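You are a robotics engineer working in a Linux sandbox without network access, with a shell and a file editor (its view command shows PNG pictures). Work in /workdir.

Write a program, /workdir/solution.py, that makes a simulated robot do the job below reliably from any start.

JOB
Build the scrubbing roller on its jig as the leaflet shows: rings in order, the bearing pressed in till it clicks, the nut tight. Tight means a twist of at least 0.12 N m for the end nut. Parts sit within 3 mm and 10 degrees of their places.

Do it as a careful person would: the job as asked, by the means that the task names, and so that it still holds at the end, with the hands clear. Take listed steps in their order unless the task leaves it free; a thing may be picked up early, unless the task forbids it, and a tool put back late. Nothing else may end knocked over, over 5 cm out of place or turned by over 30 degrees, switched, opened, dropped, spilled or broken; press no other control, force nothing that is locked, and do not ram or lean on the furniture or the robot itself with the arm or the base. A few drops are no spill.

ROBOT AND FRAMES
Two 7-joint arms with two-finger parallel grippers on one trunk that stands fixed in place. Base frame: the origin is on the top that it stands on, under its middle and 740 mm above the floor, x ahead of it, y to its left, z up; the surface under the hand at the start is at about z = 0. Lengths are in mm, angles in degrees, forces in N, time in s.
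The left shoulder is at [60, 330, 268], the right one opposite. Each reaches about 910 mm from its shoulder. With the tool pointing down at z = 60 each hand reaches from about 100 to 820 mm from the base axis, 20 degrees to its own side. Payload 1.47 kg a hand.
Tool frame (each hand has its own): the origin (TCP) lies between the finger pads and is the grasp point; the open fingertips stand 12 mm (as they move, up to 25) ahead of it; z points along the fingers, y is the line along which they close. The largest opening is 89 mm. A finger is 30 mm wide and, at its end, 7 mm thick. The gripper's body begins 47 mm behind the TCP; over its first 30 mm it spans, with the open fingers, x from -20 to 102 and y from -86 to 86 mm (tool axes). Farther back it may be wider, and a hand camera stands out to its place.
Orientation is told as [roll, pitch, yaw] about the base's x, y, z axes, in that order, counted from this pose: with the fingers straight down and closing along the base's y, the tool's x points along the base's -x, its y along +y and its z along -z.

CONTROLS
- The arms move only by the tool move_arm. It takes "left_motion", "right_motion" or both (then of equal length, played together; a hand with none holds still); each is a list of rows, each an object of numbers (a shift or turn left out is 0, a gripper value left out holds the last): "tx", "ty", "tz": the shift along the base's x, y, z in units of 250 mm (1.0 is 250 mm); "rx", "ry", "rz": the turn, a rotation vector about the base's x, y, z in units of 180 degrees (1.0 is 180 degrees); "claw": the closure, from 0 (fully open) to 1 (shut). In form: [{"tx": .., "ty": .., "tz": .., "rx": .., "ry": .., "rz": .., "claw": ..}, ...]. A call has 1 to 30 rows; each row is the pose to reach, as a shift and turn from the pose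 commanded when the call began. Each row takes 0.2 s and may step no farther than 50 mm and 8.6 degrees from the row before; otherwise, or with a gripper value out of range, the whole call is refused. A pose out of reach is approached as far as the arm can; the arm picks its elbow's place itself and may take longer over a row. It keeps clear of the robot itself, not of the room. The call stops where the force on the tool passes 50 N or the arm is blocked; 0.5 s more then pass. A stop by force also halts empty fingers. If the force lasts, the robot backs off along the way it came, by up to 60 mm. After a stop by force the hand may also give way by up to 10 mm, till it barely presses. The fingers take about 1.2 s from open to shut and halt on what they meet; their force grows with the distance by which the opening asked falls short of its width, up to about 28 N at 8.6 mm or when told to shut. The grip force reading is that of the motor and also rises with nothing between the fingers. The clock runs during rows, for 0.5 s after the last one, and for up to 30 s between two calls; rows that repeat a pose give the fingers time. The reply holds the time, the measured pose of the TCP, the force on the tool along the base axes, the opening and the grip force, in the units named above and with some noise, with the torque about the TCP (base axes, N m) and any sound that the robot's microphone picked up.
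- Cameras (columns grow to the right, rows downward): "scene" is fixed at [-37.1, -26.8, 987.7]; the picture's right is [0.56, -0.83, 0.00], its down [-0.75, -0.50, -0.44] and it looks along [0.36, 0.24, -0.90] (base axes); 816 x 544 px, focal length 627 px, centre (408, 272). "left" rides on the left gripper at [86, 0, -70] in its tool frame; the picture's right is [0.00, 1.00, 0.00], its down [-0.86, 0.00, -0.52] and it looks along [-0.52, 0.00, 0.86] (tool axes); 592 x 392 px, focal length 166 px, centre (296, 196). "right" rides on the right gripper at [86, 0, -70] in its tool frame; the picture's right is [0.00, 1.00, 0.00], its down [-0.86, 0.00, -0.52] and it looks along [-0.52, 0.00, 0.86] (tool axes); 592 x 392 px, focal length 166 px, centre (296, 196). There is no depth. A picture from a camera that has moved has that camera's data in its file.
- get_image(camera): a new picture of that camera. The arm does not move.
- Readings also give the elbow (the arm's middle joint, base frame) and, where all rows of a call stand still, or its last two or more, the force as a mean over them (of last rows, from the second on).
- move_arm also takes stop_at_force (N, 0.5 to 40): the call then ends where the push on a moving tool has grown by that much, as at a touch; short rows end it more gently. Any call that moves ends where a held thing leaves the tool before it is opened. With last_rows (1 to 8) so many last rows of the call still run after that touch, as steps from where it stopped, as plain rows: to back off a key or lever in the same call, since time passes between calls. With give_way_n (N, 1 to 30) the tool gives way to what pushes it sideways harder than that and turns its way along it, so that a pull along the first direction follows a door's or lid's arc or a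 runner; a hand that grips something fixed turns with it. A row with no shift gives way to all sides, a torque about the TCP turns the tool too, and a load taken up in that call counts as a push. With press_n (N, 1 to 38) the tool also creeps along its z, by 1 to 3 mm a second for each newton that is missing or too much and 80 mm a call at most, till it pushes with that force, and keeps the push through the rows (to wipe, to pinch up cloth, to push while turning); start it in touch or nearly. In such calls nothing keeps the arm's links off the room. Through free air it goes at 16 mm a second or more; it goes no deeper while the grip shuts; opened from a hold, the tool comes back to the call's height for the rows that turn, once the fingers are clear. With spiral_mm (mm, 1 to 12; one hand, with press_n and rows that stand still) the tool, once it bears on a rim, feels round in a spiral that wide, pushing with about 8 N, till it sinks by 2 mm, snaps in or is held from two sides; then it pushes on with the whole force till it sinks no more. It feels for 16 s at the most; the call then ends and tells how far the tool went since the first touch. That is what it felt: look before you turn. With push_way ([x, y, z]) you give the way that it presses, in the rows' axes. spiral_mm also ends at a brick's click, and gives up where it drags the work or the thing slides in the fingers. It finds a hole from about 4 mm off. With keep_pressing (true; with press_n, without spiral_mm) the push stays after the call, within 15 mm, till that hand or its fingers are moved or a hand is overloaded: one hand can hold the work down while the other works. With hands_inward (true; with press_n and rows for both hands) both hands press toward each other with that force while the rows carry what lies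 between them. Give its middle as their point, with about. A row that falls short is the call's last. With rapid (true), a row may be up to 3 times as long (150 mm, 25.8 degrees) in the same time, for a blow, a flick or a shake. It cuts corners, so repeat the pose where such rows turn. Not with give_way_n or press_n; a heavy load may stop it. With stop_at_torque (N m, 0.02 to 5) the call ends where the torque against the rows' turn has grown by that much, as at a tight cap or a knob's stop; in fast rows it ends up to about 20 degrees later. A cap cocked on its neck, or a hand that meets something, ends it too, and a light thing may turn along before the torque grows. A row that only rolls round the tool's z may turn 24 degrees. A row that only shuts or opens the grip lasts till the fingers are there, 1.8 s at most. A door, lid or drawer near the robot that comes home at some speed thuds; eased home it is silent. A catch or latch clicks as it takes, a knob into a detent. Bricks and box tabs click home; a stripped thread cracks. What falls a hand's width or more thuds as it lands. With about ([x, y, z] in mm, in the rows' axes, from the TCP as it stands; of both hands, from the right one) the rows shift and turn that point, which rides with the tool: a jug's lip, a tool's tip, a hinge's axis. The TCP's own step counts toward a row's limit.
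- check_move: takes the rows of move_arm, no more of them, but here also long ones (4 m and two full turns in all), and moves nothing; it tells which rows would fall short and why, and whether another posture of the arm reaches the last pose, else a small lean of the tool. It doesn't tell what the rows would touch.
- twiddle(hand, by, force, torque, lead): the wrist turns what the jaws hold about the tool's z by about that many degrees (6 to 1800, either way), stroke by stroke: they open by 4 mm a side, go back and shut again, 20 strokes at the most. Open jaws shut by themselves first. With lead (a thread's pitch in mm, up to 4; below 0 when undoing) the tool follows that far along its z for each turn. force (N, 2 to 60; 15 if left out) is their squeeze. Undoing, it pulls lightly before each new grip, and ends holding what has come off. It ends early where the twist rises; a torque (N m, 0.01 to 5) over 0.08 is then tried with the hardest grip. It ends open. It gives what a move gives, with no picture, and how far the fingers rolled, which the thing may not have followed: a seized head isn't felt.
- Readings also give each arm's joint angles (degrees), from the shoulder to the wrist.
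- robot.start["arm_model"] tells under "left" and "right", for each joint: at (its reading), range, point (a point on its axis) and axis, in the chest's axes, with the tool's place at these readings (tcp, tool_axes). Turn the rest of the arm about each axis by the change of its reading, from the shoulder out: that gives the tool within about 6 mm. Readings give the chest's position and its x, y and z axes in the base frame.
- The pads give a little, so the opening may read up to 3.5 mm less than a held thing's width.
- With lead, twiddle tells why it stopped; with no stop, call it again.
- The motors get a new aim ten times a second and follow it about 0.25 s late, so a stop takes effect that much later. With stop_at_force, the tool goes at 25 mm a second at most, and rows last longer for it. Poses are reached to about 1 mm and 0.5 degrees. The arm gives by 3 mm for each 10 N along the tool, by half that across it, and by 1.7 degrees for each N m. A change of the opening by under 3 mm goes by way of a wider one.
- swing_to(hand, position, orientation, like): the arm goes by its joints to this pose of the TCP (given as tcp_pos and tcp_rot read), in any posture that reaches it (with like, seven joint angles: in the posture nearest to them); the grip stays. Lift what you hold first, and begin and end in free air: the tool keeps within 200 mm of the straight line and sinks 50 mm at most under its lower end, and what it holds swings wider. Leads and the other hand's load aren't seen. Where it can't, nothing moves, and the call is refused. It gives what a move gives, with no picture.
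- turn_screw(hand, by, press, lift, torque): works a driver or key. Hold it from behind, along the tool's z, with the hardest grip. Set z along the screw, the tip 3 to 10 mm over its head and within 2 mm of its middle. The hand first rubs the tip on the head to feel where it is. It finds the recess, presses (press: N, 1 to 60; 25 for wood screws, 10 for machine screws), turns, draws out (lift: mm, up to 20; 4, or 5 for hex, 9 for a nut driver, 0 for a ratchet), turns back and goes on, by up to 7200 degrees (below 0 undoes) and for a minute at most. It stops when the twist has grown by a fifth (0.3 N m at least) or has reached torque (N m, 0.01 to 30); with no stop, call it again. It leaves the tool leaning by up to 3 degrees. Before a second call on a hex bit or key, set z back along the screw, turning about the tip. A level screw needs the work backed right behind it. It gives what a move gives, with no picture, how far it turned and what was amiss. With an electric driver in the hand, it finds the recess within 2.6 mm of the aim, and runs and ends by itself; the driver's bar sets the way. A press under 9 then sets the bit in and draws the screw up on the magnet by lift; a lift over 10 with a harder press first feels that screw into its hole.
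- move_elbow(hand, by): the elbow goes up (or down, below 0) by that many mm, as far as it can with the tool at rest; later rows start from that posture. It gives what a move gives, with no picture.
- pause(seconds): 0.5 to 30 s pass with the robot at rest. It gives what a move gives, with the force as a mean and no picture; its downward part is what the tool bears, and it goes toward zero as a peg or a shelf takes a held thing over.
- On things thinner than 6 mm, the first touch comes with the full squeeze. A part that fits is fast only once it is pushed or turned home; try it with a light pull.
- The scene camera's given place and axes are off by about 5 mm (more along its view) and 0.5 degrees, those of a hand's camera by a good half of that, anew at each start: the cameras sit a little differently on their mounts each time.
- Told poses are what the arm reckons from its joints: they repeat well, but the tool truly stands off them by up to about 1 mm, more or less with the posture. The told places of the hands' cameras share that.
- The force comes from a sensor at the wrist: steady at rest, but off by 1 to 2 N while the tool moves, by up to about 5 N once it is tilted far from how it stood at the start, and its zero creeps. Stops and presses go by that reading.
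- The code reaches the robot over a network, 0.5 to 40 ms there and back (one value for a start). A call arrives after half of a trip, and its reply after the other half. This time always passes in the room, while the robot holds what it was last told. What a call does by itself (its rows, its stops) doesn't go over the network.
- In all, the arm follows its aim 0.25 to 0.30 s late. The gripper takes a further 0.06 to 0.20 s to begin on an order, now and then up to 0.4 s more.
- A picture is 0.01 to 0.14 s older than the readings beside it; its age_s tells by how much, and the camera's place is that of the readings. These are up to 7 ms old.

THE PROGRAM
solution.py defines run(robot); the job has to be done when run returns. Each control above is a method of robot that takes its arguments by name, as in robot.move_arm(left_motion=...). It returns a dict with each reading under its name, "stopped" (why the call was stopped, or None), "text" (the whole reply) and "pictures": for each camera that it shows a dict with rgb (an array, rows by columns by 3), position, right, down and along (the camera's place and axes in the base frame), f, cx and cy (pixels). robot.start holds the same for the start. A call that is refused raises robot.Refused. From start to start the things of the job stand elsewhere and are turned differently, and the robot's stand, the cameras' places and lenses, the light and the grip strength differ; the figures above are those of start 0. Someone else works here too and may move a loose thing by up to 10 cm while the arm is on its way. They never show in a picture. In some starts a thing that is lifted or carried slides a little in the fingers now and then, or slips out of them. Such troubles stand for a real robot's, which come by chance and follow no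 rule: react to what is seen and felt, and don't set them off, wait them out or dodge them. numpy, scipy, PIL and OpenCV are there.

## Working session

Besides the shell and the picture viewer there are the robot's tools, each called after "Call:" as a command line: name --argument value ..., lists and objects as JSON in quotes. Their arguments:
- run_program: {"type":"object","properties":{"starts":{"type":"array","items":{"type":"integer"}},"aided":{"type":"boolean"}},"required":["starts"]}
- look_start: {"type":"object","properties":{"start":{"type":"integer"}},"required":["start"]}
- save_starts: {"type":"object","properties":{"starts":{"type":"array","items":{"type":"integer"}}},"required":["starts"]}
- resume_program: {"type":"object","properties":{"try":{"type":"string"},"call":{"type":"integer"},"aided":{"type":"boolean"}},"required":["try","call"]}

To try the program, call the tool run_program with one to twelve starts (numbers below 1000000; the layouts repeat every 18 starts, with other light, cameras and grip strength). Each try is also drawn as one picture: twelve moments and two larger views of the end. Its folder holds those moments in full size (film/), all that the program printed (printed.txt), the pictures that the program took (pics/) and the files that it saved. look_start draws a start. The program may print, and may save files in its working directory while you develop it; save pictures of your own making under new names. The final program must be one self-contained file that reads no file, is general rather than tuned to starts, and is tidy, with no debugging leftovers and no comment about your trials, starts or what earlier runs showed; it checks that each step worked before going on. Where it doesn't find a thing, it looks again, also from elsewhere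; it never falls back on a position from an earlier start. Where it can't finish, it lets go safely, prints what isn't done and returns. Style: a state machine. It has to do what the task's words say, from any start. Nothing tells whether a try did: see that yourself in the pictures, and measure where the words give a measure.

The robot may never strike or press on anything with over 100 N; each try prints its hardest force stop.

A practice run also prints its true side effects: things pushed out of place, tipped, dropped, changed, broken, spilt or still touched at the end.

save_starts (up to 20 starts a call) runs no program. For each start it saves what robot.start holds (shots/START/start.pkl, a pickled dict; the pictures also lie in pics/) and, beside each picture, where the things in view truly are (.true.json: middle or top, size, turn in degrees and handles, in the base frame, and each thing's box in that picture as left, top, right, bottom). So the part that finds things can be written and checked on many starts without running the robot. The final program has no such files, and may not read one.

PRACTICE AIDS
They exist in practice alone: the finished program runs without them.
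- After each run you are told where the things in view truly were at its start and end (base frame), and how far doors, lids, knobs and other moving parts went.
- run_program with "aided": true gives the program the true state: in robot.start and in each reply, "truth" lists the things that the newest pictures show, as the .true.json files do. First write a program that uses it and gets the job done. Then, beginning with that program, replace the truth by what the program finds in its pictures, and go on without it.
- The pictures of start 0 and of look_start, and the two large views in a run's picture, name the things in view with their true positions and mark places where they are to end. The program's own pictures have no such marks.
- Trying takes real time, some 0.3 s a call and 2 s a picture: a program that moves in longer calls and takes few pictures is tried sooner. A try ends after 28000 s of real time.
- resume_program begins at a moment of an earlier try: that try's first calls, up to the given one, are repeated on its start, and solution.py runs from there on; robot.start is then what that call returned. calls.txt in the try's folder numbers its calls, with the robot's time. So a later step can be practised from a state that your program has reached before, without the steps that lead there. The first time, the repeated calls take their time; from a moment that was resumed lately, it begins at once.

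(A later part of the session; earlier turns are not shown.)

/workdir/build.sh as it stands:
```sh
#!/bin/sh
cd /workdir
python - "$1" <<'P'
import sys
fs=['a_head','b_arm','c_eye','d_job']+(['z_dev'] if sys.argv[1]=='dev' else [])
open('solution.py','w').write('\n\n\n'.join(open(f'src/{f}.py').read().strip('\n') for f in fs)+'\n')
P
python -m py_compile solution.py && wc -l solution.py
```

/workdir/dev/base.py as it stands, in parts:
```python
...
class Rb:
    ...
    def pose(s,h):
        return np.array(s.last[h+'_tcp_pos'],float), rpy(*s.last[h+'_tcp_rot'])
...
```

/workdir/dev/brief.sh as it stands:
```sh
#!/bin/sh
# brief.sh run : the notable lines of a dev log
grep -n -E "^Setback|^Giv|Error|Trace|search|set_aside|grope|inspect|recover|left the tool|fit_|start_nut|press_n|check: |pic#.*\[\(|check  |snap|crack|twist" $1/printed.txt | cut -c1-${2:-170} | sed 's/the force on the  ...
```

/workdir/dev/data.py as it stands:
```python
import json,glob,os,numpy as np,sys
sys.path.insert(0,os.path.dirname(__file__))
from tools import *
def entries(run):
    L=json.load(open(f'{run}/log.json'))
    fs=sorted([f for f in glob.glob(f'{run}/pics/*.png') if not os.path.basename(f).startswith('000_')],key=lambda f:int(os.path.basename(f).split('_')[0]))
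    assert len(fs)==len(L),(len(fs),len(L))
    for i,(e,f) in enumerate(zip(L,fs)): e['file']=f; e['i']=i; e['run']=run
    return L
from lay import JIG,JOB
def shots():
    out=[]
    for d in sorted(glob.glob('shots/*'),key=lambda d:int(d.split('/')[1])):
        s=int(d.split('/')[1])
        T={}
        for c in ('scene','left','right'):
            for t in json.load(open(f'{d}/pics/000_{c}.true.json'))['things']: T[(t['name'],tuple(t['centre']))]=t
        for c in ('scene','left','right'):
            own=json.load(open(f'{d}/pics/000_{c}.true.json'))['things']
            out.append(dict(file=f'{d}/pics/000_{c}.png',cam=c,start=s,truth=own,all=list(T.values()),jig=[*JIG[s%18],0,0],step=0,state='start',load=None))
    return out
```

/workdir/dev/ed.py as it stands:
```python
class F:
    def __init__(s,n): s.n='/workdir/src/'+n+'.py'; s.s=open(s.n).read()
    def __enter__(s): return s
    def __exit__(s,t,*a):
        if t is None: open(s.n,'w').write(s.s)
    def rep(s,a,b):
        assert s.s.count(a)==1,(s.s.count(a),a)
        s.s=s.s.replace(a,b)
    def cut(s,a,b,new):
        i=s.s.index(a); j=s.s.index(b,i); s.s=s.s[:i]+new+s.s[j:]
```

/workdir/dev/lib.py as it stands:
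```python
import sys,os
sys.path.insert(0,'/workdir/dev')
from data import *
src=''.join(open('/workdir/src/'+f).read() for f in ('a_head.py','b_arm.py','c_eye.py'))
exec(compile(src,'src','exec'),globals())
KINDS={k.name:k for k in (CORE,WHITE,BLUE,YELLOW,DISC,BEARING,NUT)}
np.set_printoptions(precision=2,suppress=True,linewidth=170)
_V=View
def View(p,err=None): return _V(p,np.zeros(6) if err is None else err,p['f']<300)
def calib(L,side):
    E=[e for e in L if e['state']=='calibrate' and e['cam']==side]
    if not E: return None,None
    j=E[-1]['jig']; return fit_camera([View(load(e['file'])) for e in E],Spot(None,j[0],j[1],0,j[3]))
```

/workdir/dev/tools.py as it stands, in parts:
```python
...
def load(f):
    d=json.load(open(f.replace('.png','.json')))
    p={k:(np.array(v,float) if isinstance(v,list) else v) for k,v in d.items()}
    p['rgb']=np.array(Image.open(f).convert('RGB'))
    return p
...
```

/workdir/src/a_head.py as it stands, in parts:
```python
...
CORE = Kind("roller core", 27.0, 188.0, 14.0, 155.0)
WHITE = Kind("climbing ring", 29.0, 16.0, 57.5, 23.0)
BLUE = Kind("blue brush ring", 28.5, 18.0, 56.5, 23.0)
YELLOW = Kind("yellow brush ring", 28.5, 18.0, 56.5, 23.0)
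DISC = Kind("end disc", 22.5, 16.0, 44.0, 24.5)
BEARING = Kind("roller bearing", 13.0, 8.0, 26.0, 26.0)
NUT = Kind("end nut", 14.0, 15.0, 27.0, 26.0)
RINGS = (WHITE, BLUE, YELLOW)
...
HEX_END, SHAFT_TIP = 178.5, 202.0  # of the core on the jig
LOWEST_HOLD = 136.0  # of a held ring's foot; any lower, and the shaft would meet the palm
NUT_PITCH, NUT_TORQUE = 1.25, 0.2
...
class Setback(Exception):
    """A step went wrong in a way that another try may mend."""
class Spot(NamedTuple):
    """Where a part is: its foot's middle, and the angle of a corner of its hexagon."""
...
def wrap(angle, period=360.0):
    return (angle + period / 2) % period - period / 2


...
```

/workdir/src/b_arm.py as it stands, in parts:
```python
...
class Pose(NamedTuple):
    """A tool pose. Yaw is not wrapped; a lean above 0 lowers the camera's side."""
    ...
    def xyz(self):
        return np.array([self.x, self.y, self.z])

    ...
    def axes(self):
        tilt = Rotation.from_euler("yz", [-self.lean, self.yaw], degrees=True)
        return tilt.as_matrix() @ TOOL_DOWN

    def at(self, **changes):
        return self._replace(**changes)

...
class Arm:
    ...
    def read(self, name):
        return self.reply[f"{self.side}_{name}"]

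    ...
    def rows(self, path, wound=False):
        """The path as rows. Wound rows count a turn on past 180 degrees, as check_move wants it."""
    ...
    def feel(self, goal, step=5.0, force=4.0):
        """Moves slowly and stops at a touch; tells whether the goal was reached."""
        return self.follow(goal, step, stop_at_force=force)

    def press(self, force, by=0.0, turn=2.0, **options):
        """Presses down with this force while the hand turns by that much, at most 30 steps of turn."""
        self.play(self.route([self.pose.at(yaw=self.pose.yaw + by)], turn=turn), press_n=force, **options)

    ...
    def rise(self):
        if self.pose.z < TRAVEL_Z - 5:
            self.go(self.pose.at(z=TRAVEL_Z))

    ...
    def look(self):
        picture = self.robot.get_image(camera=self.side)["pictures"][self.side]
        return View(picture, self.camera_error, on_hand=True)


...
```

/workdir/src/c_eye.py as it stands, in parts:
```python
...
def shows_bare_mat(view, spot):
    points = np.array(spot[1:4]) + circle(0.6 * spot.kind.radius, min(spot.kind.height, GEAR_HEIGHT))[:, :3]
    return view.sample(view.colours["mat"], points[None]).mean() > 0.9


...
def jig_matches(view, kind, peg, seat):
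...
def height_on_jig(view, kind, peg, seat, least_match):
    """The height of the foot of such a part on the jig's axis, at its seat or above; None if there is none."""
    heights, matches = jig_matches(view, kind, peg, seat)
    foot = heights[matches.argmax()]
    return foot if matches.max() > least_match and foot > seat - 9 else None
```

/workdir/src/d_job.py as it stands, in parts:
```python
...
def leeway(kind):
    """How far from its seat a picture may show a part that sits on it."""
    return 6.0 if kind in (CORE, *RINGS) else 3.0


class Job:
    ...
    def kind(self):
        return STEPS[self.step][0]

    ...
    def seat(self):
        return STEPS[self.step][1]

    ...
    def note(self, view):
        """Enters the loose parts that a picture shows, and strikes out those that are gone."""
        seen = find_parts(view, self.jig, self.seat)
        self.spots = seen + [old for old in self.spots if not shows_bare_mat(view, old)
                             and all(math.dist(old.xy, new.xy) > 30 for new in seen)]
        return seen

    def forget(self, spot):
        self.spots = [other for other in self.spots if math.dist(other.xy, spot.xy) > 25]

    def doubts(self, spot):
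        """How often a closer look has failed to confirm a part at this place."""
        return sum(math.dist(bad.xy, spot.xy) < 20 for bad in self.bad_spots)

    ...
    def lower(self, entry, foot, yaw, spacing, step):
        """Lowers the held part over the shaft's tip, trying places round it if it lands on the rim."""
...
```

```bash
cd /workdir && cat > /tmp/p.py <<'P'
import sys; sys.path.insert(0,'dev')
from ed import F
with F('a_head') as f:
    f.cut('LEAST_LIKENESS =','# The leaflet','''LEAST_LIKENESS = {CORE: (0.68, 0.17), WHITE: (0.5, 0.25), BLUE: (0.5, 0.15), YELLOW: (0.5, 0.25),
                  DISC: (0.68, 0.22), BEARING: (0.9, 0.2), NUT: (0.5, 0.2)}

# The least match of edges at which a part counts as being on the jig when only a picture tells.
SURE_MATCH = {CORE: 0.2, WHITE: 0.28, BLUE: 0.33, YELLOW: 0.33, DISC: 0.33, BEARING: 0.48, NUT: 0.42}

''')
    f.rep('''NUT_PITCH, NUT_TORQUE = 1.25, 0.2
''','''NUT_PITCH, NUT_TORQUE = 1.25, 0.2
LEAD_ANGLE = 1.5  # rings go on turned ahead, since tightening drags the roller back in its play
''')
with F('c_eye') as f:
    f.rep('''def jig_matches(view, kind, peg, seat):
''','''def jig_matches(view, kind, peg, seat):
    """Heights on the jig's axis, and how well such a part shows with its foot at each."""
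''')
    f.rep('''    heights = np.arange(seat - 24, seat + 20 if kind is CORE else SHAFT_TIP + 4, 0.5)
''','''    lowest = seat - (24 if kind in (CORE, *RINGS) else 3)  # far enough down to tell a ring from the one before
    heights = np.arange(lowest, seat + 20 if kind is CORE else SHAFT_TIP + 4, 0.5)
''')
with F('d_job') as f:
    f.cut('''        self.forget(planned)
        seen =''','    def move_in','''        self.forget(planned)
        view = arm.look()
        near = [spot for spot in self.note(view) if math.dist(spot.xy, planned.xy) < 40]
        seen = [spot for spot in near if spot.kind is self.kind]
        if seen:
            self.target = min(seen, key=lambda spot: math.dist(spot.xy, planned.xy))
            if math.dist(self.target.xy, planned.xy) > 9:
                return self.approach
            return self.grope if self.doubts(self.target) else self.close_in
        if near or shows_bare_mat(view, planned) or self.doubts(planned):
            self.bad_spots.append(planned)
            raise Setback(f"the {self.kind.name} is no longer where it was")
        return self.close_in

''')
    f.rep('''        self.held = Spot(kind, *(axes[:2, :2].T @ (spot.xy - xyz[:2])), angle=spot.angle - arm.read("tcp_rot")[2])
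''','''        offset = axes[:2, :2].T @ (spot.xy - xyz[:2])
        if kind is CORE:
            offset /= 2  # its gear is far from the camera, so the picture gets half the weight
        self.held = Spot(kind, *offset, angle=spot.angle - arm.read("tcp_rot")[2])
''')
    f.rep('''            if arm.pose.z < top - 2.5 or arm.reply["stopped"]:
                arm.press(4, by=-4)
                return
''','''            if arm.reply["stopped"]:
                arm.press(4, by=-4)
                return
            if arm.pose.z < top - 2.5:
                arm.press(4, by=2, stop_at_torque=0.12)
                return
''')
    f.rep('''wrap(self.peg.angle + 30 - self.held.angle - arm.pose.yaw, 60)''','''wrap(self.peg.angle + 30 + LEAD_ANGLE - self.held.angle - arm.pose.yaw, 60)''')
    f.rep('''            if "torque asked for" in arm.reply["text"]:
''','''            if any("crack" in sound for sound in arm.sounds):
                print("The thread has cracked.")
                return self.give_up
            if "torque asked for" in arm.reply["text"]:
''')
    f.rep('''        foot = height_on_jig(view, kind, peg, self.seat, least_match=0.42 if kind in (BEARING, NUT) else 0.3)
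''','''        foot = height_on_jig(view, kind, peg, self.seat, 0.4 if kind in RINGS else SURE_MATCH[kind])
        if kind in RINGS and (foot is None or foot < self.release_height + leeway(kind)):
            arm.feel(Pose(*peg.xy, self.release_height + kind.hold, yaw))
            foot = height_on_jig(arm.look(), kind, peg, self.seat, SURE_MATCH[kind])
''')
    f.rep('''        if foot is None:
            self.picked = False
            return self.find
''','''        if foot is None:
            self.picked = False
            arm.rise()
            return self.find
''')
    f.rep('''        lowest = max(self.seat + 1, LOWEST_HOLD)
        self.lower(SHAFT_TIP, lowest, yaw, spacing=3.0, step=3)
''','''        self.lower(SHAFT_TIP, self.release_height, yaw, spacing=3.0, step=3)
''')
    f.rep('arm.feel(arm.pose.at(z=lowest + kind.hold))','arm.feel(arm.pose.at(z=self.release_height + kind.hold))')
    f.rep('''    @property
    def peg(self):''','''    @property
    def release_height(self):
        """How far down the shaft a ring is taken; from there it slides to its seat."""
        return max(self.seat + 1, LOWEST_HOLD)

    @property
    def peg(self):''')
P
python /tmp/p.py && ./build.sh dev && python dev/ev_coarse.py 2>&1 | tail -30
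```

```text
1284 solution.py
Traceback (most recent call last):
  File "/workdir/dev/ev_coarse.py", line 24, in <module>
    print(k,len(a),'score',np.percentile(a[:,0],[1,5,25]),'match',np.percentile(a[:,1],[0,1,5,25]),'d',np.percentile(a[:,2],[50,95]),np.percentile(a[:,3],[50,95]))
                                         ~^^^^^
IndexError: too many indices for array: array is 1-dimensional, but 2 were indexed
```

```bash
cd /workdir && cat dev/ev_coarse.py dev/lib.py
```

```text
import sys,time,collections; sys.path.insert(0,'dev')
from lib import *
from multiprocessing import Pool
def work(run):
    out=[]; L=entries(run); err={s:calib(L,s)[0] for s in ('left','right')}
    for e in L:
        if not(e['state'] in('survey','search','approach','calibrate','recover','inspect') and (e['cam']=='scene' or e['tcp'][2]>200) and e['truth']): continue
        p=load(e['file']); v=View(p,err.get(e['cam'])); jig=Spot(None,*(e['jig'] or L[e['i']+1]['jig']))
        st=min(e['step']+(e['state']=='inspect'),11)
        T=[t for t in e['truth'] if t['name'] in KINDS and t['foot_top_z'][0]<10]
        grid,scores=part_scores(v,jig,STEPS[st][1])
        for kind,score in scores.items():
            while score.max()>0.45:
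                spot=Spot(kind,*grid[np.unravel_index(score.argmax(),score.shape)][:2])
                pl,m=best_place(v,outline(v,spot),np.array(spot[1:4]),7)
                t=min(T,key=lambda t:math.dist(t['centre'][:2],spot.xy),default=None); d=math.dist(t['centre'][:2],spot.xy) if t else 99
                cls='true' if d<25 and t['name']==kind.name else 'other' if d<25 else 'false'
                out.append((kind.name,cls,float(score.max()),float(m),d,math.dist(t['centre'][:2],pl[:2]) if t else 99,e['file'],spot.xy,e['cam']))
                score[np.linalg.norm(grid[...,:2]-spot.xy,axis=2)<kind.radius+12]=0
    return out
R=sum(Pool(2).map(work,sys.argv[1:]),[]); ims=[]
for k in KINDS:
    a=np.array([r[2:6] for r in R if r[0]==k and r[1]=='true' and r[8]!='scene'])
    print(k,len(a),'score',np.percentile(a[:,0],[1,5,25]),'match',np.percentile(a[:,1],[0,1,5,25]),'d',np.percentile(a[:,2],[50,95]),np.percentile(a[:,3],[50,95]))
    a=np.array([r[2:6] for r in R if r[0]==k and r[1]=='true' and r[8]=='scene'])
    print('   scene',len(a),'min score %.2f match %.2f'%(a[:,0].min(),a[:,1].min()))
    ls,lm=LEAST_LIKENESS[KINDS[k]]
    for c in('false','other'):
        B=sorted([r for r in R if r[0]==k and r[1]==c],key=lambda r:-min(r[2]/ls,r[3]/lm))
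        print('  ',c,len(B),[(round(r[2],2),round(r[3],2)) for r in B[:9]])
        for r in B[:4]:
            im=top(load(r[6]),[*r[7],11],60,1.0); cv2.putText(im,f"{k[-7:]} {r[2]:.2f} {r[3]:.2f}",(1,10),0,0.35,(255,0,255)); ims.append(im)
tile(ims,12,'v/bad.png')
import sys,os
sys.path.insert(0,'/workdir/dev')
from data import *
src=''.join(open('/workdir/src/'+f).read() for f in ('a_head.py','b_arm.py','c_eye.py'))
exec(compile(src,'src','exec'),globals())
KINDS={k.name:k for k in (CORE,WHITE,BLUE,YELLOW,DISC,BEARING,NUT)}
np.set_printoptions(precision=2,suppress=True,linewidth=170)
_V=View
def View(p,err=None): return _V(p,np.zeros(6) if err is None else err,p['f']<300)
def calib(L,side):
    E=[e for e in L if e['state']=='calibrate' and e['cam']==side]
    if not E: return None,None
    j=E[-1]['jig']; return fit_camera([View(load(e['file'])) for e in E],Spot(None,j[0],j[1],0,j[3]))
```

```bash
cd /workdir && cat > /tmp/p.py <<'P'
import sys; sys.path.insert(0,'dev')
from ed import F
with F('z_dev') as f:
    f.rep('''            r=f(**k)
''','''            j=s.job; key=[a for a in k if a.endswith('_motion')]
            hit=n=='move_arm' and j.arm.load and 'claw' not in k[key[0]][0] and s.faults.get(j.step)
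            if hit and s.state.startswith(hit[0]):
                if hit[1]>0: s.faults[j.step]=(hit[0],hit[1]-1,hit[2]); hit=None
            else: hit=None
            if hit:
                del s.faults[j.step]; rows=k[key[0]]; k[key[0]]=rows[:max(1,int(len(rows)*hit[2]))]
                f(**k); f(**{key[0]:[{'claw':1-(j.arm.load.width+9)/88.8}]}); r=dict(f(**{key[0]:[{'claw':1.0}]})); r['stopped']='left the tool'
                print('    FAULT injected',hit,flush=True)
            else: r=f(**k)
''')
    f.rep('''    for name in [n for''','''    import random,os; R=random.Random(str(robot.start['left_tcp_pos'])+str(robot.start['right_tcp_pos'])); print(os.getcwd())
    spy.faults={i:R.choice([('carry',0,R.random()),('carry',1,R.random()),('carry',1,1.0),('fit',0,1.0),('fit',1,R.random()*0.5)]) for i in range(12) if R.random()<FAULT_P[i]}
    if 11 in spy.faults and spy.faults[11][0]=='fit': spy.faults[11]=('start',0,1.0)
    print(spy.faults)
    for name in [n for''')
    f.rep('LIMIT=1300; EXTRA=True','LIMIT=4000; EXTRA=False; FAULT_P=[0.7]+[0.45]*8+[0.8]*3')
P
python /tmp/p.py && ./build.sh dev; sed -i 's/|snap|/|snap|FAULT|/' dev/brief.sh
```

```text
1297 solution.py
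```

Call:
run_program --starts '[19,20,22,23,24,26]' --aided true

```text
start 19: the program ran to its end; ended at 1089 s after 591 calls; force stops 0; side effects: none; picture: runs/020_start19/film.png
truly, at the start (base frame, mm): roller core middle [478.0, 56.0, 94.0], turned -143.0 degrees; climbing ring middle [224.0, 254.0, 8.0], turned -4.0 degrees; blue brush ring middle [76.0, 100.0, 9.0], turned -54.0 degrees; yellow brush ring middle [356.0, 330.0, 9.0], turned -48.0 degrees; blue brush ring middle [407.0, 516.0, 9.0], turned -2.0 degrees; blue brush ring middle [274.0, -81.0, 9.0], turned -179.0 degrees; yellow brush ring middle [374.0, -108.0, 9.0], turned -59.0 degrees; blue brush ring middle [491.0, 411.0, 9.0], turned -100.0 degrees; climbing ring middle [484.0, 290.0, 8.0], turned 175.0 degrees; end disc middle [232.0, 408.0, 8.0], turned 177.0 degrees; roller bearing middle [263.0, 337.0, 4.0], turned -121.0 degrees; end nut middle [334.0, 81.0, 8.0], turned 158.0 degrees; carton of backwash hose middle [655.0, 650.0, 40.0], turned -92.0 degrees; roller leaflet middle [664.0, 200.0, 133.0], turned -90.0 degrees
truly, at the end (base frame, mm): roller core middle [350.0, 200.0, 108.0], turned -90.0 degrees; climbing ring middle [193.0, 122.0, 8.0], turned -5.0 degrees; blue brush ring middle [350.0, 200.0, 113.0], turned -153.0 degrees; yellow brush ring middle [407.0, 361.0, 28.0], turned -55.0 degrees; blue brush ring middle [407.0, 516.0, 9.0], turned -2.0 degrees; blue brush ring middle [350.0, 200.0, 95.0], turned -153.0 degrees; yellow brush ring middle [350.0, 200.0, 77.0], turned -30.0 degrees; blue brush ring middle [350.0, 200.0, 59.0], turned 30.0 degrees; climbing ring middle [350.0, 200.0, 42.0], turned -29.0 degrees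; end disc middle [232.0, 408.0, 8.0], turned 177.0 degrees; roller bearing middle [263.0, 337.0, 4.0], turned -121.0 degrees; end nut middle [334.0, 81.0, 8.0], turned 158.0 degrees
e': 4.0} 
    1039 l [399.9, 360.7, 23.1] [-0.1, -0.1, -174.7] F [0.9, 0.9, 0.5] gap 56.8 {'stop_at_force': 4.0} ['stopped in row 10 (left hand): the force on the tool changed by as much as was asked; the commanded pose now l']
    1040 l [399.9, 360.7, 23.0] [-0.1, -0.1, -174.7] F [0.8, 1.1, -0.6] gap 78.5  
    1042 l [400.2, 361.2, 258.4] [0.1, 0.1, -174.8] F [0.8, 0.9, -0.4] gap 78.5  
[6] approach  [400.0, 361.0, 0.0, 0.0] 
    1043 l [400.2, 361.2, 258.0] [0.2, 0.1, -174.8] F [0.7, 1.4, -0.5] gap 78.5  
    1044 l [400.2, 361.2, 258.0] [0.2, 0.1, -174.8] F [0.5, 1.2, -0.2] gap 78.5  
    pic#137 left 
Setback: the yellow brush ring is no longer where it was.
[6] recover   
    1045 l [400.2, 361.2, 258.0] [0.2, 0.1, -174.8] F [0.7, 1.2, -0.5] gap 78.5  
    pic#138 left 
[6] find yellow brush ring  
[6] search   
    1048 l [174.4, 640.0, 329.4] [0.0, -0.2, -110.1] F [0.9, 1.3, -0.7] gap 78.5  
    pic#139 scene 
    1054 l [511.2, 166.6, 300.1] [0.0, -0.1, 160.3] F [1.1, 1.1, -0.3] gap 78.5  
    pic#140 left 
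    1056 l [272.2, 76.4, 299.7] [0.0, -0.1, 130.1] F [0.8, 1.4, -0.6] gap 78.5  
    pic#141 left 
    1059 l [335.4, -62.9, 300.4] [0.2, 0.1, 125.0] F [0.8, 1.5, -0.6] gap 78.5  
    pic#142 left 
    1063 l [369.5, 443.5, 299.8] [0.1, 0.1, -160.2] F [0.4, 1.3, -0.5] gap 78.5  
    pic#143 left 
    1065 l [494.9, 532.3, 299.4] [0.1, 0.1, -155.1] F [0.8, 1.2, -0.6] gap 78.5  
    pic#144 left 
    1067 l [224.5, 614.8, 300.2] [0.0, 0.2, -120.0] F [0.7, 1.1, -0.8] gap 78.5  
    pic#145 left 
    1069 l [172.7, 639.9, 329.4] [0.1, 0.1, -110.0] F [0.5, 1.8, -0.7] gap 78.5  
    1074 r [510.8, -167.1, 300.4] [-0.1, -0.2, -160.1] F [0.1, 0.3, 0.2] gap 44.0  
    pic#146 right 
    1077 r [272.0, -77.3, 299.7] [-0.2, 0.1, -130.1] F [0.1, 0.4, 0.3] gap 44.0  
    pic#147 right 
    1078 r [335.7, 63.1, 300.3] [-0.3, -0.1, -124.9] F [-0.3, 0.5, 0.0] gap 44.0  
    pic#148 right 
    1082 r [369.8, -443.2, 299.6] [-0.1, 0.0, 160.0] F [-0.3, 0.7, -0.1] gap 44.0  
    pic#149 right 
    1084 r [495.5, -532.6, 299.8] [-0.1, -0.3, 154.9] F [-0.1, 0.4, 0.3] gap 44.0  
    pic#150 right 
    1086 r [224.5, -615.1, 300.4] [-0.3, 0.2, 120.0] F [-0.1, 0.8, 0.1] gap 44.0  
    pic#151 right 
    1088 r [224.9, -615.1, 300.4] [-0.2, 0.2, 120.1] F [-0.5, 0.6, 0.0] gap 78.0  
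    1089 r [172.1, -639.9, 329.4] [-0.3, -0.1, 110.1] F [-0.3, 0.6, 0.3] gap 78.0  
Giving up. Not done: yellow brush ring, blue brush ring, climbing ring, end disc, roller bearing, end nut

start 20: the program ran to its end; ended at 416 s after 256 calls; force stops 0; side effects: none; picture: runs/020_start20/film.png
truly, at the start (base frame, mm): roller core middle [231.0, 2.0, 94.0], turned 131.0 degrees; climbing ring middle [155.0, 194.0, 8.0], turned 32.0 degrees; blue brush ring middle [486.0, -206.0, 9.0], turned -68.0 degrees; yellow brush ring middle [221.0, 337.0, 9.0], turned 71.0 degrees; blue brush ring middle [312.0, 461.0, 9.0], turned -33.0 degrees; blue brush ring middle [504.0, 57.0, 9.0], turned -32.0 degrees; yellow brush ring middle [115.0, -2.0, 9.0], turned -168.0 degrees; blue brush ring middle [370.0, 238.0, 9.0], turned -34.0 degrees; climbing ring middle [347.0, -197.0, 8.0], turned 98.0 degrees; end disc middle [423.0, 381.0, 8.0], turned 85.0 degrees; roller bearing middle [527.0, 339.0, 4.0], turned -12.0 degrees; end nut middle [422.0, 19.0, 8.0], turned -151.0 degrees; carton of backwash hose middle [655.0, 550.0, 40.0], turned -92.0 degrees; roller leaflet middle [665.0, 84.0, 133.0], turned -90.0 degrees; valve lid middle [459.0, 805.0, 28.0], turned -90.0 degrees; valve rotor middle [290.0, 790.0, 50.0], turned -60.0 degrees
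truly, at the end (base frame, mm): roller core middle [350.0, 100.0, 108.0], turned 89.0 degrees; blue brush ring middle [486.0, -206.0, 9.0], turned -68.0 degrees; yellow brush ring middle [221.0, 337.0, 9.0], turned 71.0 degrees; blue brush ring middle [312.0, 461.0, 9.0], turned -33.0 degrees; blue brush ring middle [504.0, 57.0, 9.0], turned -32.0 degrees; yellow brush ring middle [115.0, -2.0, 9.0], turned -168.0 degrees; blue brush ring middle [370.0, 238.0, 9.0], turned -34.0 degrees; climbing ring middle [347.0, -197.0, 8.0], turned 98.0 degrees; end disc middle [423.0, 381.0, 8.0], turned 85.0 degrees; roller bearing middle [527.0, 339.0, 4.0], turned -12.0 degrees; end nut middle [422.0, 19.0, 8.0], turned -151.0 degrees; valve rotor middle [290.0, 790.0, 50.0], turned -60.0 degrees
, 0.0] gap 43.9  
    pic#85 left 
[0] choose   
[0] approach  [322.5, 130.1, 0.0, 0.0] 
    357 l [225.4, 616.3, 300.2] [-0.3, 0.1, -120.1] F [-0.3, -0.2, -0.1] gap 43.9  
    361 l [322.4, 130.3, 258.6] [0.0, 0.0, 142.6] F [-0.3, -0.2, 0.3] gap 43.9  
    pic#86 left 
Setback: the roller core is no longer where it was.
[0] recover   
    362 l [321.9, 129.4, 258.1] [0.0, -0.1, 142.6] F [-0.4, -0.1, 0.6] gap 43.9  
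    pic#87 left 
[0] find roller core  
[0] search   
    366 l [173.1, 639.9, 329.7] [-0.1, -0.2, -110.0] F [0.1, 0.0, 0.5] gap 43.9  
    pic#88 scene 
    371 l [511.6, 165.6, 299.6] [-0.1, -0.2, 160.0] F [-0.3, -0.1, 0.1] gap 43.9  
    pic#89 left 
    374 l [273.0, 76.8, 300.1] [-0.1, 0.0, 130.2] F [-0.4, -0.1, 0.3] gap 43.9  
    pic#90 left 
    376 l [335.6, -63.0, 299.8] [0.1, 0.2, 125.3] F [-0.4, -0.2, 0.1] gap 43.9  
    pic#91 left 
    380 l [369.6, 442.8, 300.2] [0.0, 0.2, -160.0] F [-0.3, -0.7, 0.7] gap 43.9  
    pic#92 left 
    383 l [494.8, 532.3, 300.3] [0.2, 0.0, -155.1] F [-0.4, 0.0, 0.6] gap 43.9  
    pic#93 left 
    386 l [225.7, 615.6, 300.0] [0.0, 0.2, -120.2] F [-0.7, 0.0, -0.1] gap 43.9  
    pic#94 left 
    387 l [173.4, 640.0, 330.8] [0.0, 0.0, -109.7] F [-0.5, -0.1, 0.0] gap 43.9  
    391 r [511.6, -164.9, 300.2] [0.1, -0.3, -160.0] F [0.6, 1.1, 0.2] gap 43.7  
    pic#95 right 
    394 r [272.1, -77.9, 299.8] [0.1, 0.3, -130.1] F [0.5, 0.5, 0.0] gap 43.7  
    pic#96 right 
    395 r [335.5, 63.0, 300.5] [-0.1, -0.5, -125.0] F [-0.2, 0.1, 0.0] gap 43.7  
    pic#97 right 
    399 r [369.7, -443.4, 299.6] [0.0, 0.3, 159.9] F [0.2, 0.3, 0.2] gap 43.7  
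    pic#98 right 
    400 r [495.8, -533.2, 300.0] [-0.2, -0.2, 154.9] F [0.2, 0.5, -0.5] gap 43.7  
    pic#99 right 
    403 r [224.5, -614.9, 300.1] [0.0, 0.4, 120.3] F [-0.1, 0.6, -0.6] gap 43.7  
    pic#100 right 
[0] choose   
[0] approach  [322.5, 130.1, 0.0, 0.0] 
    403 r [225.1, -615.9, 300.4] [0.2, 0.2, 120.2] F [-0.1, 0.4, -0.1] gap 43.7  
    409 r [323.9, 130.1, 257.5] [0.3, 0.1, -119.8] F [0.2, 0.5, 0.0] gap 43.7  
    pic#101 right 
Setback: the roller core is no longer where it was.
    410 r [322.6, 130.3, 257.6] [0.2, 0.2, -119.7] F [-0.1, 0.6, 0.0] gap 43.7  
    416 r [172.6, -640.0, 329.8] [-0.2, 0.1, 110.2] F [-0.4, 0.6, 0.0] gap 43.7  
Giving up. Not done: roller core, climbing ring, blue brush ring, yellow brush ring, blue brush ring, blue brush ring, yellow brush ring, blue brush ring, climbing ring, end disc, roller bearing, end nut

start 22: the program ran to its end; ended at 774 s after 480 calls; force stops 0; side effects: roller yellow on the floor; picture: runs/020_start22/film.png
truly, at the start (base frame, mm): roller core middle [482.0, 54.0, 94.0], turned -73.0 degrees; climbing ring middle [286.0, 135.0, 8.0], turned 2.0 degrees; blue brush ring middle [227.0, -134.0, 9.0], turned -141.0 degrees; yellow brush ring middle [286.0, -39.0, 9.0], turned 13.0 degrees; blue brush ring middle [467.0, 308.0, 9.0], turned -172.0 degrees; blue brush ring middle [408.0, -173.0, 9.0], turned 103.0 degrees; yellow brush ring middle [163.0, -261.0, 9.0], turned 125.0 degrees; blue brush ring middle [335.0, 241.0, 9.0], turned 173.0 degrees; climbing ring middle [173.0, 144.0, 8.0], turned 57.0 degrees; end disc middle [302.0, 322.0, 8.0], turned -1.0 degrees; roller bearing middle [347.0, 394.0, 4.0], turned -126.0 degrees; end nut middle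 [400.0, 119.0, 8.0], turned 35.0 degrees; roller leaflet middle [644.0, 63.0, 133.0], turned -92.0 degrees; carton of skimmer baskets middle [655.0, -350.0, 70.0], turned -94.0 degrees; carton of backwash hose middle [655.0, 500.0, 40.0], turned -92.0 degrees
truly, at the end (base frame, mm): roller core middle [350.0, 50.0, 108.0], turned -89.0 degrees; climbing ring middle [350.0, 49.0, 42.0], turned -89.0 degrees; blue brush ring middle [350.0, 50.0, 95.0], turned -153.0 degrees; blue brush ring middle [467.0, 308.0, 9.0], turned -172.0 degrees; blue brush ring middle [350.0, 49.0, 113.0], turned 152.0 degrees; yellow brush ring middle [350.0, 50.0, 77.0], turned 150.0 degrees; blue brush ring middle [350.0, 50.0, 59.0], turned 150.0 degrees; climbing ring middle [173.0, 144.0, 8.0], turned 57.0 degrees; end disc middle [302.0, 322.0, 8.0], turned -1.0 degrees; roller bearing middle [347.0, 394.0, 4.0], turned -126.0 degrees; end nut middle [400.0, 119.0, 8.0], turned 35.0 degrees; valve rotor middle [290.0, 740.0, 50.0], turned -60.0 degrees; thrust collar middle [235.0, 838.0, 4.0], turned -90.0 degrees; valve lid middle [459.0, 755.0, 28.0], turned -90.0 degrees
, 166.8, 300.7] [0.0, 0.0, 160.1] F [-0.3, -0.6, 0.2] gap 78.3  
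    pic#158 left 
    721 l [272.5, 76.8, 300.2] [-0.1, 0.2, 130.2] F [-0.2, -0.5, 0.3] gap 78.3  
    pic#159 left 
    723 l [335.6, -63.0, 299.9] [0.2, 0.1, 125.3] F [-0.6, -0.6, 0.4] gap 78.3  
    pic#160 left 
    728 l [370.7, 442.2, 300.5] [-0.1, 0.2, -159.9] F [-0.7, -0.1, 0.0] gap 77.9  
    pic#161 left 
    730 l [494.8, 532.3, 299.5] [0.1, -0.1, -155.3] F [-0.5, -0.5, 0.5] gap 78.3  
    pic#162 left 
    733 l [225.6, 616.0, 300.0] [0.2, -0.1, -120.1] F [-0.5, -0.7, 0.2] gap 78.3  
    pic#163 left 
Setback: no yellow brush ring is to be seen.
[6] recover   
    735 l [225.1, 615.6, 300.0] [0.2, -0.1, -120.1] F [-0.6, -0.5, 0.1] gap 78.3  
    pic#164 left 
[6] find yellow brush ring  
[6] search   
    736 l [172.6, 640.0, 329.8] [0.0, -0.2, -110.0] F [-0.6, -0.4, 0.0] gap 77.9  
    pic#165 scene 
    740 l [511.0, 165.2, 300.2] [-0.1, 0.0, 160.0] F [-0.4, -0.3, 0.7] gap 78.3  
    pic#166 left 
    742 l [271.5, 77.9, 299.5] [-0.3, 0.2, 129.8] F [-0.5, -0.2, -0.2] gap 78.3  
    pic#167 left 
    744 l [336.1, -64.3, 299.8] [0.0, -0.1, 125.0] F [0.1, -0.4, 0.0] gap 78.3  
    pic#168 left 
    748 l [369.8, 443.0, 299.8] [0.0, 0.1, -159.8] F [-0.3, -0.4, -0.2] gap 78.3  
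    pic#169 left 
    750 l [495.5, 532.4, 300.7] [0.0, 0.1, -155.1] F [-0.9, -0.5, 0.1] gap 78.3  
    pic#170 left 
    753 l [225.4, 616.2, 300.4] [-0.1, -0.1, -120.2] F [-0.5, -0.2, 0.7] gap 78.3  
    pic#171 left 
    754 l [173.4, 639.7, 330.1] [0.1, 0.0, -109.7] F [-0.3, -0.5, 0.0] gap 78.3  
    758 r [511.9, -165.4, 299.8] [0.3, 0.0, -160.1] F [0.4, -0.5, -0.4] gap 78.3  
    pic#172 right 
    760 r [271.9, -77.5, 300.0] [0.1, 0.1, -130.1] F [0.1, -0.1, -0.2] gap 78.3  
    pic#173 right 
    762 r [336.0, 62.8, 299.9] [0.2, -0.1, -124.9] F [0.3, -0.6, -0.7] gap 78.3  
    pic#174 right 
    766 r [369.8, -443.5, 299.8] [-0.2, -0.1, 159.8] F [0.0, -0.6, -0.5] gap 78.3  
    pic#175 right 
    768 r [494.9, -533.5, 299.4] [-0.1, 0.0, 155.1] F [0.0, -0.5, -0.7] gap 78.3  
    pic#176 right 
    771 r [225.7, -616.3, 299.6] [0.1, 0.1, 120.0] F [0.3, -0.5, -0.7] gap 78.3  
    pic#177 right 
Setback: no yellow brush ring is to be seen.
    773 r [225.6, -616.2, 299.7] [0.1, 0.1, 120.0] F [0.2, -0.5, -0.4] gap 78.3  
    774 r [172.5, -639.9, 329.8] [-0.2, 0.2, 109.8] F [0.3, -0.5, -0.6] gap 78.3  
Giving up. Not done: yellow brush ring, blue brush ring, climbing ring, end disc, roller bearing, end nut

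start 23: the program ran to its end; ended at 863 s after 399 calls; force stops 0; side effects: none; picture: runs/020_start23/film.png
truly, at the start (base frame, mm): roller core middle [344.0, -187.0, 94.0], turned -155.0 degrees; climbing ring middle [175.0, 91.0, 8.0], turned 63.0 degrees; blue brush ring middle [197.0, -20.0, 9.0], turned -72.0 degrees; yellow brush ring middle [115.0, 231.0, 9.0], turned -57.0 degrees; blue brush ring middle [333.0, 209.0, 9.0], turned 128.0 degrees; blue brush ring middle [373.0, -340.0, 9.0], turned 100.0 degrees; yellow brush ring middle [358.0, -66.0, 9.0], turned 79.0 degrees; blue brush ring middle [451.0, 297.0, 9.0], turned -47.0 degrees; climbing ring middle [61.0, -103.0, 8.0], turned 51.0 degrees; end disc middle [447.0, 103.0, 8.0], turned 7.0 degrees; roller bearing middle [274.0, 423.0, 4.0], turned -28.0 degrees; end nut middle [448.0, -116.0, 8.0], turned -154.0 degrees; roller leaflet middle [614.0, 50.0, 133.0], turned -90.0 degrees; carton of skimmer baskets middle [605.0, -350.0, 70.0], turned -94.0 degrees; carton of backwash hose middle [605.0, 500.0, 40.0], turned -92.0 degrees
truly, at the end (base frame, mm): climbing ring middle [300.0, 50.0, 42.0], turned 31.0 degrees; blue brush ring middle [300.0, 50.0, 59.0], turned -29.0 degrees; yellow brush ring middle [300.0, 50.0, 131.0], turned -29.0 degrees; blue brush ring middle [300.0, 50.0, 95.0], turned 83.0 degrees; blue brush ring middle [300.0, 50.0, 149.0], turned -92.0 degrees; yellow brush ring middle [300.0, 50.0, 77.0], turned 31.0 degrees; blue brush ring middle [300.0, 50.0, 113.0], turned 83.0 degrees; climbing ring middle [300.0, 50.0, 166.0], turned 148.0 degrees; end disc middle [300.0, 50.0, 182.0], turned -152.0 degrees; roller bearing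 middle [300.0, 50.0, 189.0], turned -119.0 degrees; end nut middle [300.0, 50.0, 202.0], turned -112.0 degrees; valve rotor middle [240.0, 740.0, 50.0], turned -60.0 degrees; thrust collar middle [185.0, 838.0, 4.0], turned -90.0 degrees; valve lid middle [409.0, 755.0, 28.0], turned -90.0 degrees; spider gasket middle [225.0, 945.0, 9.0], turned -70.0 degrees
18.8, 257.7] [0.2, 0.0, -4.6] F [0.3, 0.2, 0.2] gap 48.3  
    pic#102 left 
[11] close_in   
    684 l [445.3, -119.2, 66.0] [0.2, -0.1, -4.4] F [0.3, 0.3, 0.4] gap 48.3 {'stop_at_force': 5} 
    pic#103 left 
    685 l [447.6, -116.0, 66.0] [0.1, -0.1, -4.5] F [0.3, 0.2, 0.1] gap 48.3 {'stop_at_force': 4.0} 
    687 l [448.3, -116.5, 25.9] [0.2, -0.1, -4.4] F [0.1, 0.1, 0.2] gap 48.3 {'stop_at_force': 5} 
    pic#104 left 
[11] take  [448.8, -116.6, 0.0, 0.0] 
    688 l [448.6, -116.0, 26.0] [-0.2, 0.1, -4.4] F [0.1, 0.1, 0.4] gap 26.9  
[11] carry   
    690 l [447.6, -116.4, 257.4] [-0.1, 0.2, -4.4] F [0.1, 0.1, -0.7] gap 26.9  
    696 l [317.7, 29.3, 258.0] [0.0, -0.1, -141.3] F [0.1, 0.0, 0.0] gap 26.9  
    698 l [299.0, 50.1, 257.6] [-0.2, -0.2, -109.7] F [0.0, 0.0, 0.1] gap 26.9  
[11] line_up   
    pic#105 left [([-0.0, 0.1, 18.6], 0, -28)]
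[11] start_nut  [-1.3, -0.8, 0.0, 109.7, 299.4, 50.3] 
    FAULT injected ('start', 0, 1.0)
    702 l [300.7, 51.2, 233.2] [-0.2, -0.2, -109.8] F [0.0, 0.4, 0.5] gap 26.5 {'stop_at_force': 4.0} 
Setback: the end nut slipped out of the hand.
[11] recover   
    703 l [300.7, 51.1, 233.2] [-0.2, -0.2, -109.8] F [-0.1, 0.1, 0.2] gap 48.3  
    704 l [300.8, 51.3, 258.4] [-0.2, -0.2, -109.8] F [0.1, 0.0, 0.4] gap 48.3  
[11] inspect   
    706 l [299.2, 49.9, 257.5] [0.0, 0.0, -169.2] F [0.1, -0.1, 0.4] gap 48.3  
    pic#106 left 
    708 l [299.5, 50.8, 227.4] [0.0, 0.0, -169.1] F [0.1, 0.2, 0.4] gap 48.7 {'stop_at_force': 5} 
[11] tighten   
    763 l [299.9, 50.0, 225.8] [-0.4, 0.1, 10.0] F [-0.1, 0.1, 0.1] gap 41.6 {'by': 900, 'force': 15, 'lead': 1.25, 'torque': 0.2} ['fingers rolled: 900.0', 'strokes: 6']
    828 l [300.1, 50.8, 223.1] [-0.8, -0.1, 9.5] F [-0.1, -0.1, -0.1] gap 41.2 {'by': 900, 'force': 15, 'lead': 1.25, 'torque': 0.2} ['fingers rolled: 900.0', 'strokes: 7']
    855 l [299.7, 51.0, 222.7] [-0.6, -0.3, 6.0] F [0.1, -0.2, -0.3] gap 41.2 {'by': 900, 'force': 15, 'lead': 1.25, 'torque': 0.2} ['fingers rolled: 232.0', 'strokes: 4', 'stopped: the twist at the wrist rose to the torque asked for']
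[11] check   (real 890s)
    pic#107 left 
The end nut is in place.
    856 l [299.4, 50.9, 258.4] [-0.1, -0.6, 6.0] F [-0.1, 0.0, -0.2] gap 41.2  
[11] finish   (real 892s)
    862 l [234.3, 614.4, 322.8] [0.3, 0.1, -133.4] F [0.1, 0.2, -0.2] gap 41.2  
    863 l [173.2, 639.8, 329.4] [-0.1, 0.0, -110.0] F [-0.1, -0.3, 0.0] gap 41.2  
The roller is built: rings in order, bearing clicked in, nut tight.

start 24: the program ran to its end; ended at 1116 s after 548 calls; force stops 0; side effects: none; picture: runs/020_start24/film.png
truly, at the start (base frame, mm): roller core middle [366.0, 66.0, 94.0], turned 26.0 degrees; climbing ring middle [149.0, 267.0, 8.0], turned 96.0 degrees; blue brush ring middle [200.0, 104.0, 9.0], turned -66.0 degrees; yellow brush ring middle [279.0, 307.0, 9.0], turned 61.0 degrees; blue brush ring middle [470.0, 156.0, 9.0], turned -121.0 degrees; blue brush ring middle [317.0, -166.0, 9.0], turned 125.0 degrees; yellow brush ring middle [475.0, -39.0, 9.0], turned 53.0 degrees; blue brush ring middle [245.0, 408.0, 9.0], turned -155.0 degrees; climbing ring middle [477.0, 361.0, 8.0], turned -118.0 degrees; end disc middle [387.0, 322.0, 8.0], turned 28.0 degrees; roller bearing middle [345.0, 476.0, 4.0], turned 124.0 degrees; end nut middle [457.0, 38.0, 8.0], turned -162.0 degrees; roller leaflet middle [664.0, 200.0, 133.0], turned -90.0 degrees; carton of skimmer baskets middle [655.0, -200.0, 70.0], turned -94.0 degrees; carton of backwash hose middle [655.0, 650.0, 40.0], turned -92.0 degrees
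truly, at the end (base frame, mm): roller core middle [350.0, 200.0, 108.0], turned 87.0 degrees; climbing ring middle [350.0, 200.0, 166.0], turned -153.0 degrees; blue brush ring middle [350.0, 200.0, 95.0], turned -30.0 degrees; yellow brush ring middle [350.0, 200.0, 77.0], turned 29.0 degrees; blue brush ring middle [350.0, 200.0, 59.0], turned -91.0 degrees; blue brush ring middle [350.0, 200.0, 149.0], turned 149.0 degrees; yellow brush ring middle [350.0, 200.0, 131.0], turned 89.0 degrees; blue brush ring middle [350.0, 200.0, 113.0], turned 149.0 degrees; climbing ring middle [350.0, 200.0, 42.0], turned 87.0 degrees; end disc middle [350.0, 200.0, 182.0], turned -31.0 degrees; roller bearing middle [350.0, 200.0, 189.0], turned 91.0 degrees; end nut middle [350.0, 200.0, 202.0], turned 108.0 degrees; valve rotor middle [290.0, 890.0, 50.0], turned -60.0 degrees
[11] approach  [467.5, 33.5, 0.0, 0.0] 
    932 l [349.5, 200.2, 258.0] [0.2, -0.1, -143.9] F [-0.7, -0.5, 0.7] gap 48.5  
    935 l [467.7, 33.0, 258.2] [-0.1, 0.2, 143.8] F [-0.5, -1.0, 1.4] gap 48.5  
    pic#122 left 
[11] close_in   
    936 l [467.5, 38.2, 258.0] [0.0, 0.2, 143.9] F [-0.6, -0.8, 1.2] gap 48.5 {'stop_at_force': 4.0} 
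    945 l [467.4, 38.2, 66.3] [0.0, 0.1, 143.9] F [-0.9, -0.6, 1.5] gap 48.5 {'stop_at_force': 5} 
    pic#123 left 
    947 l [469.0, 39.4, 26.0] [0.0, 0.1, 144.0] F [-0.8, -0.7, 1.3] gap 48.5 {'stop_at_force': 5} 
    pic#124 left 
[11] take  [468.5, 40.1, 0.0, 0.0] 
    948 l [469.1, 39.4, 26.1] [0.0, 0.1, 144.0] F [-0.9, -0.9, 1.4] gap 27.5  
[11] carry   
    950 l [469.0, 39.9, 257.3] [0.0, 0.0, 144.0] F [-0.5, -1.2, 0.8] gap 27.5  
    954 l [350.0, 200.1, 258.1] [0.1, 0.2, -84.3] F [-0.2, -0.8, 0.9] gap 27.5  
[11] line_up   
    pic#125 left [([-0.2, -0.0, 19.1], 0, -7)]
[11] start_nut  [-0.6, -0.3, 0.0, 84.3, 349.8, 199.2] 
    FAULT injected ('start', 0, 1.0)
    958 l [350.4, 200.1, 233.2] [0.1, 0.2, -84.4] F [-0.6, -1.1, 1.3] gap 27.5 {'stop_at_force': 4.0} 
Setback: the end nut slipped out of the hand.
[11] recover   
    960 l [350.4, 200.1, 233.1] [0.1, 0.2, -84.4] F [-0.4, -0.9, 1.3] gap 48.8  
    960 l [349.7, 200.2, 258.6] [0.2, 0.2, -84.4] F [-0.8, -0.6, 1.6] gap 48.8  
[11] inspect   
    963 l [349.9, 199.7, 257.3] [-0.3, 0.0, -143.8] F [-0.5, -1.0, 1.2] gap 48.8  
    pic#126 left 
    965 l [349.6, 200.2, 227.4] [0.0, -0.1, -144.1] F [-0.7, -1.0, 1.5] gap 48.8 {'stop_at_force': 5} 
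[11] tighten   
    1019 l [350.6, 200.3, 225.2] [0.4, -0.6, 35.6] F [-0.5, -0.8, 1.6] gap 40.8 {'by': 900, 'force': 15, 'lead': 1.25, 'torque': 0.2} ['fingers rolled: 900.0', 'strokes: 6']
    1082 l [349.8, 198.9, 223.0] [0.0, -0.7, 35.1] F [-0.1, -0.5, 1.1] gap 40.8 {'by': 900, 'force': 15, 'lead': 1.25, 'torque': 0.2} ['fingers rolled: 900.0', 'strokes: 7']
    1109 l [350.2, 198.9, 222.7] [-0.3, -0.9, 47.5] F [-0.8, -1.2, 1.2] gap 40.5 {'by': 900, 'force': 15, 'lead': 1.25, 'torque': 0.2} ['fingers rolled: 210.0', 'strokes: 4', 'stopped: the twist at the wrist rose to the torque asked for']
[11] check   (real 1135s)
    pic#127 left 
The end nut is in place.
    1110 l [349.3, 198.9, 258.2] [-0.2, -0.9, 47.5] F [-0.6, -1.2, 1.4] gap 40.5  
[11] finish   (real 1136s)
    1116 l [173.3, 640.2, 330.3] [0.4, 0.0, -110.0] F [-0.5, -1.2, 1.7] gap 40.5  
The roller is built: rings in order, bearing clicked in, nut tight.

start 26: the program ran to its end; ended at 927 s after 448 calls; force stops 0; side effects: none; picture: runs/020_start26/film.png
truly, at the start (base frame, mm): roller core middle [252.0, 93.0, 94.0], turned -102.0 degrees; climbing ring middle [455.0, 267.0, 8.0], turned -172.0 degrees; blue brush ring middle [156.0, 56.0, 9.0], turned 143.0 degrees; yellow brush ring middle [279.0, 363.0, 9.0], turned 10.0 degrees; blue brush ring middle [371.0, 349.0, 9.0], turned 107.0 degrees; blue brush ring middle [424.0, -223.0, 9.0], turned 134.0 degrees; yellow brush ring middle [395.0, -111.0, 9.0], turned 70.0 degrees; blue brush ring middle [316.0, 188.0, 9.0], turned -31.0 degrees; climbing ring middle [489.0, -19.0, 8.0], turned -19.0 degrees; end disc middle [401.0, 178.0, 8.0], turned 119.0 degrees; roller bearing middle [169.0, 193.0, 4.0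], turned 95.0 degrees; end nut middle [491.0, 133.0, 8.0], turned -81.0 degrees; roller leaflet middle [664.0, 50.0, 133.0], turned -90.0 degrees; carton of backwash hose middle [655.0, 500.0, 40.0], turned -92.0 degrees; carton of skimmer baskets middle [655.0, -350.0, 70.0], turned -94.0 degrees
truly, at the end (base frame, mm): roller core middle [350.0, 50.0, 108.0], turned -154.0 degrees; climbing ring middle [350.0, 50.0, 166.0], turned -154.0 degrees; blue brush ring middle [350.0, 50.0, 95.0], turned 145.0 degrees; yellow brush ring middle [350.0, 50.0, 131.0], turned -31.0 degrees; blue brush ring middle [350.0, 50.0, 149.0], turned 86.0 degrees; blue brush ring middle [350.0, 50.0, 113.0], turned -155.0 degrees; yellow brush ring middle [350.0, 50.0, 77.0], turned -35.0 degrees; blue brush ring middle [350.0, 50.0, 59.0], turned -35.0 degrees; climbing ring middle [350.0, 50.0, 42.0], turned -154.0 degrees; end disc middle [350.0, 50.0, 182.0], turned 86.0 degrees; roller bearing middle [350.0, 50.0, 189.0], turned 106.0 degrees; end nut middle [350.0, 50.0, 202.0], turned -142.0 degrees
5, -0.7, 2.0] gap 26.8 {'stop_at_force': 4.0} ['stopped in row 10 (left hand): the force on the tool changed by as much as was asked; the commanded pose now l']
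    752 l [436.0, -89.1, 29.5] [0.0, -29.8, -2.7] F [-0.7, -0.5, 1.6] gap 48.8  
    754 l [435.7, -88.6, 258.2] [0.0, -29.7, -2.8] F [-0.1, -0.7, 1.6] gap 48.8  
[11] approach  [440.0, -89.0, 0.0, 0.0] 
    755 l [435.9, -88.7, 257.9] [0.0, -29.8, -2.7] F [-0.4, -1.0, 1.7] gap 48.8  
    759 l [439.9, -88.5, 257.2] [0.1, -0.2, 132.3] F [-0.3, 0.1, -0.1] gap 48.8  
    pic#109 left 
[11] close_in   
    767 l [437.6, -89.1, 66.6] [0.1, -0.2, 132.2] F [-0.7, -0.6, 0.5] gap 48.8 {'stop_at_force': 5} 
    pic#110 left 
    768 l [440.9, -88.9, 65.9] [0.1, -0.2, 132.2] F [-0.5, -0.4, 0.6] gap 48.8 {'stop_at_force': 4.0} 
    770 l [441.1, -89.7, 26.0] [0.1, -0.1, 132.2] F [-0.6, -0.3, 0.9] gap 48.8 {'stop_at_force': 5} 
    pic#111 left 
[11] take  [440.5, -88.6, 0.0, 0.0] 
    772 l [440.7, -89.7, 25.9] [0.1, -0.1, 132.2] F [-0.8, -0.4, 0.9] gap 26.8  
[11] carry   
    773 l [441.0, -89.0, 257.8] [0.1, -0.2, 132.2] F [-0.5, -0.3, 0.4] gap 26.8  
    777 l [348.9, 50.4, 257.4] [0.3, -0.1, -104.1] F [-0.4, -0.3, 0.6] gap 26.8  
[11] line_up   
    pic#112 left [([0.6, -0.1, 18.4], 0, 6)]
[11] start_nut  [-1.3, -0.9, 0.0, 104.1, 348.4, 48.2] 
    779 l [349.4, 49.4, 233.3] [0.2, -0.1, -104.2] F [-0.5, -0.5, 0.6] gap 26.8 {'stop_at_force': 4.0} 
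    781 l [349.8, 49.3, 227.1] [0.2, -0.1, -104.2] F [-0.5, 0.0, 1.0] gap 26.8 {'stop_at_force': 4.0} ['stopped in row 7 (left hand): the force on the tool changed by as much as was asked; the commanded pose now li']
    787 l [349.5, 49.5, 226.2] [0.0, 0.0, 25.9] F [-0.3, 0.1, 1.2] gap 26.8 {'press_n': 3, 'stop_at_torque': 0.1} 
[11] tighten   
    850 l [350.1, 50.1, 223.5] [0.0, 0.1, 25.6] F [-0.2, -0.7, 0.4] gap 40.8 {'by': 900, 'force': 15, 'lead': 1.25, 'torque': 0.2} ['fingers rolled: 900.0', 'strokes: 6']
    921 l [349.6, 50.1, 219.1] [-0.1, 0.1, 75.2] F [-1.2, -0.5, 0.2] gap 40.4 {'by': 900, 'force': 15, 'lead': 1.25, 'torque': 0.2} ['fingers rolled: 872.0', 'strokes: 7', 'stopped: the twist at the wrist rose to the torque asked for']
[11] check   (real 934s)
    pic#113 left 
The end nut is in place.
    922 l [349.2, 50.1, 257.9] [-0.2, 0.1, 75.2] F [-0.7, -0.7, 0.2] gap 40.4  
[11] finish   (real 936s)
    927 l [172.3, 640.7, 330.4] [0.3, 0.0, -109.9] F [-0.6, -0.6, 0.1] gap 40.4  
The roller is built: rings in order, bearing clicked in, nut tight.
```

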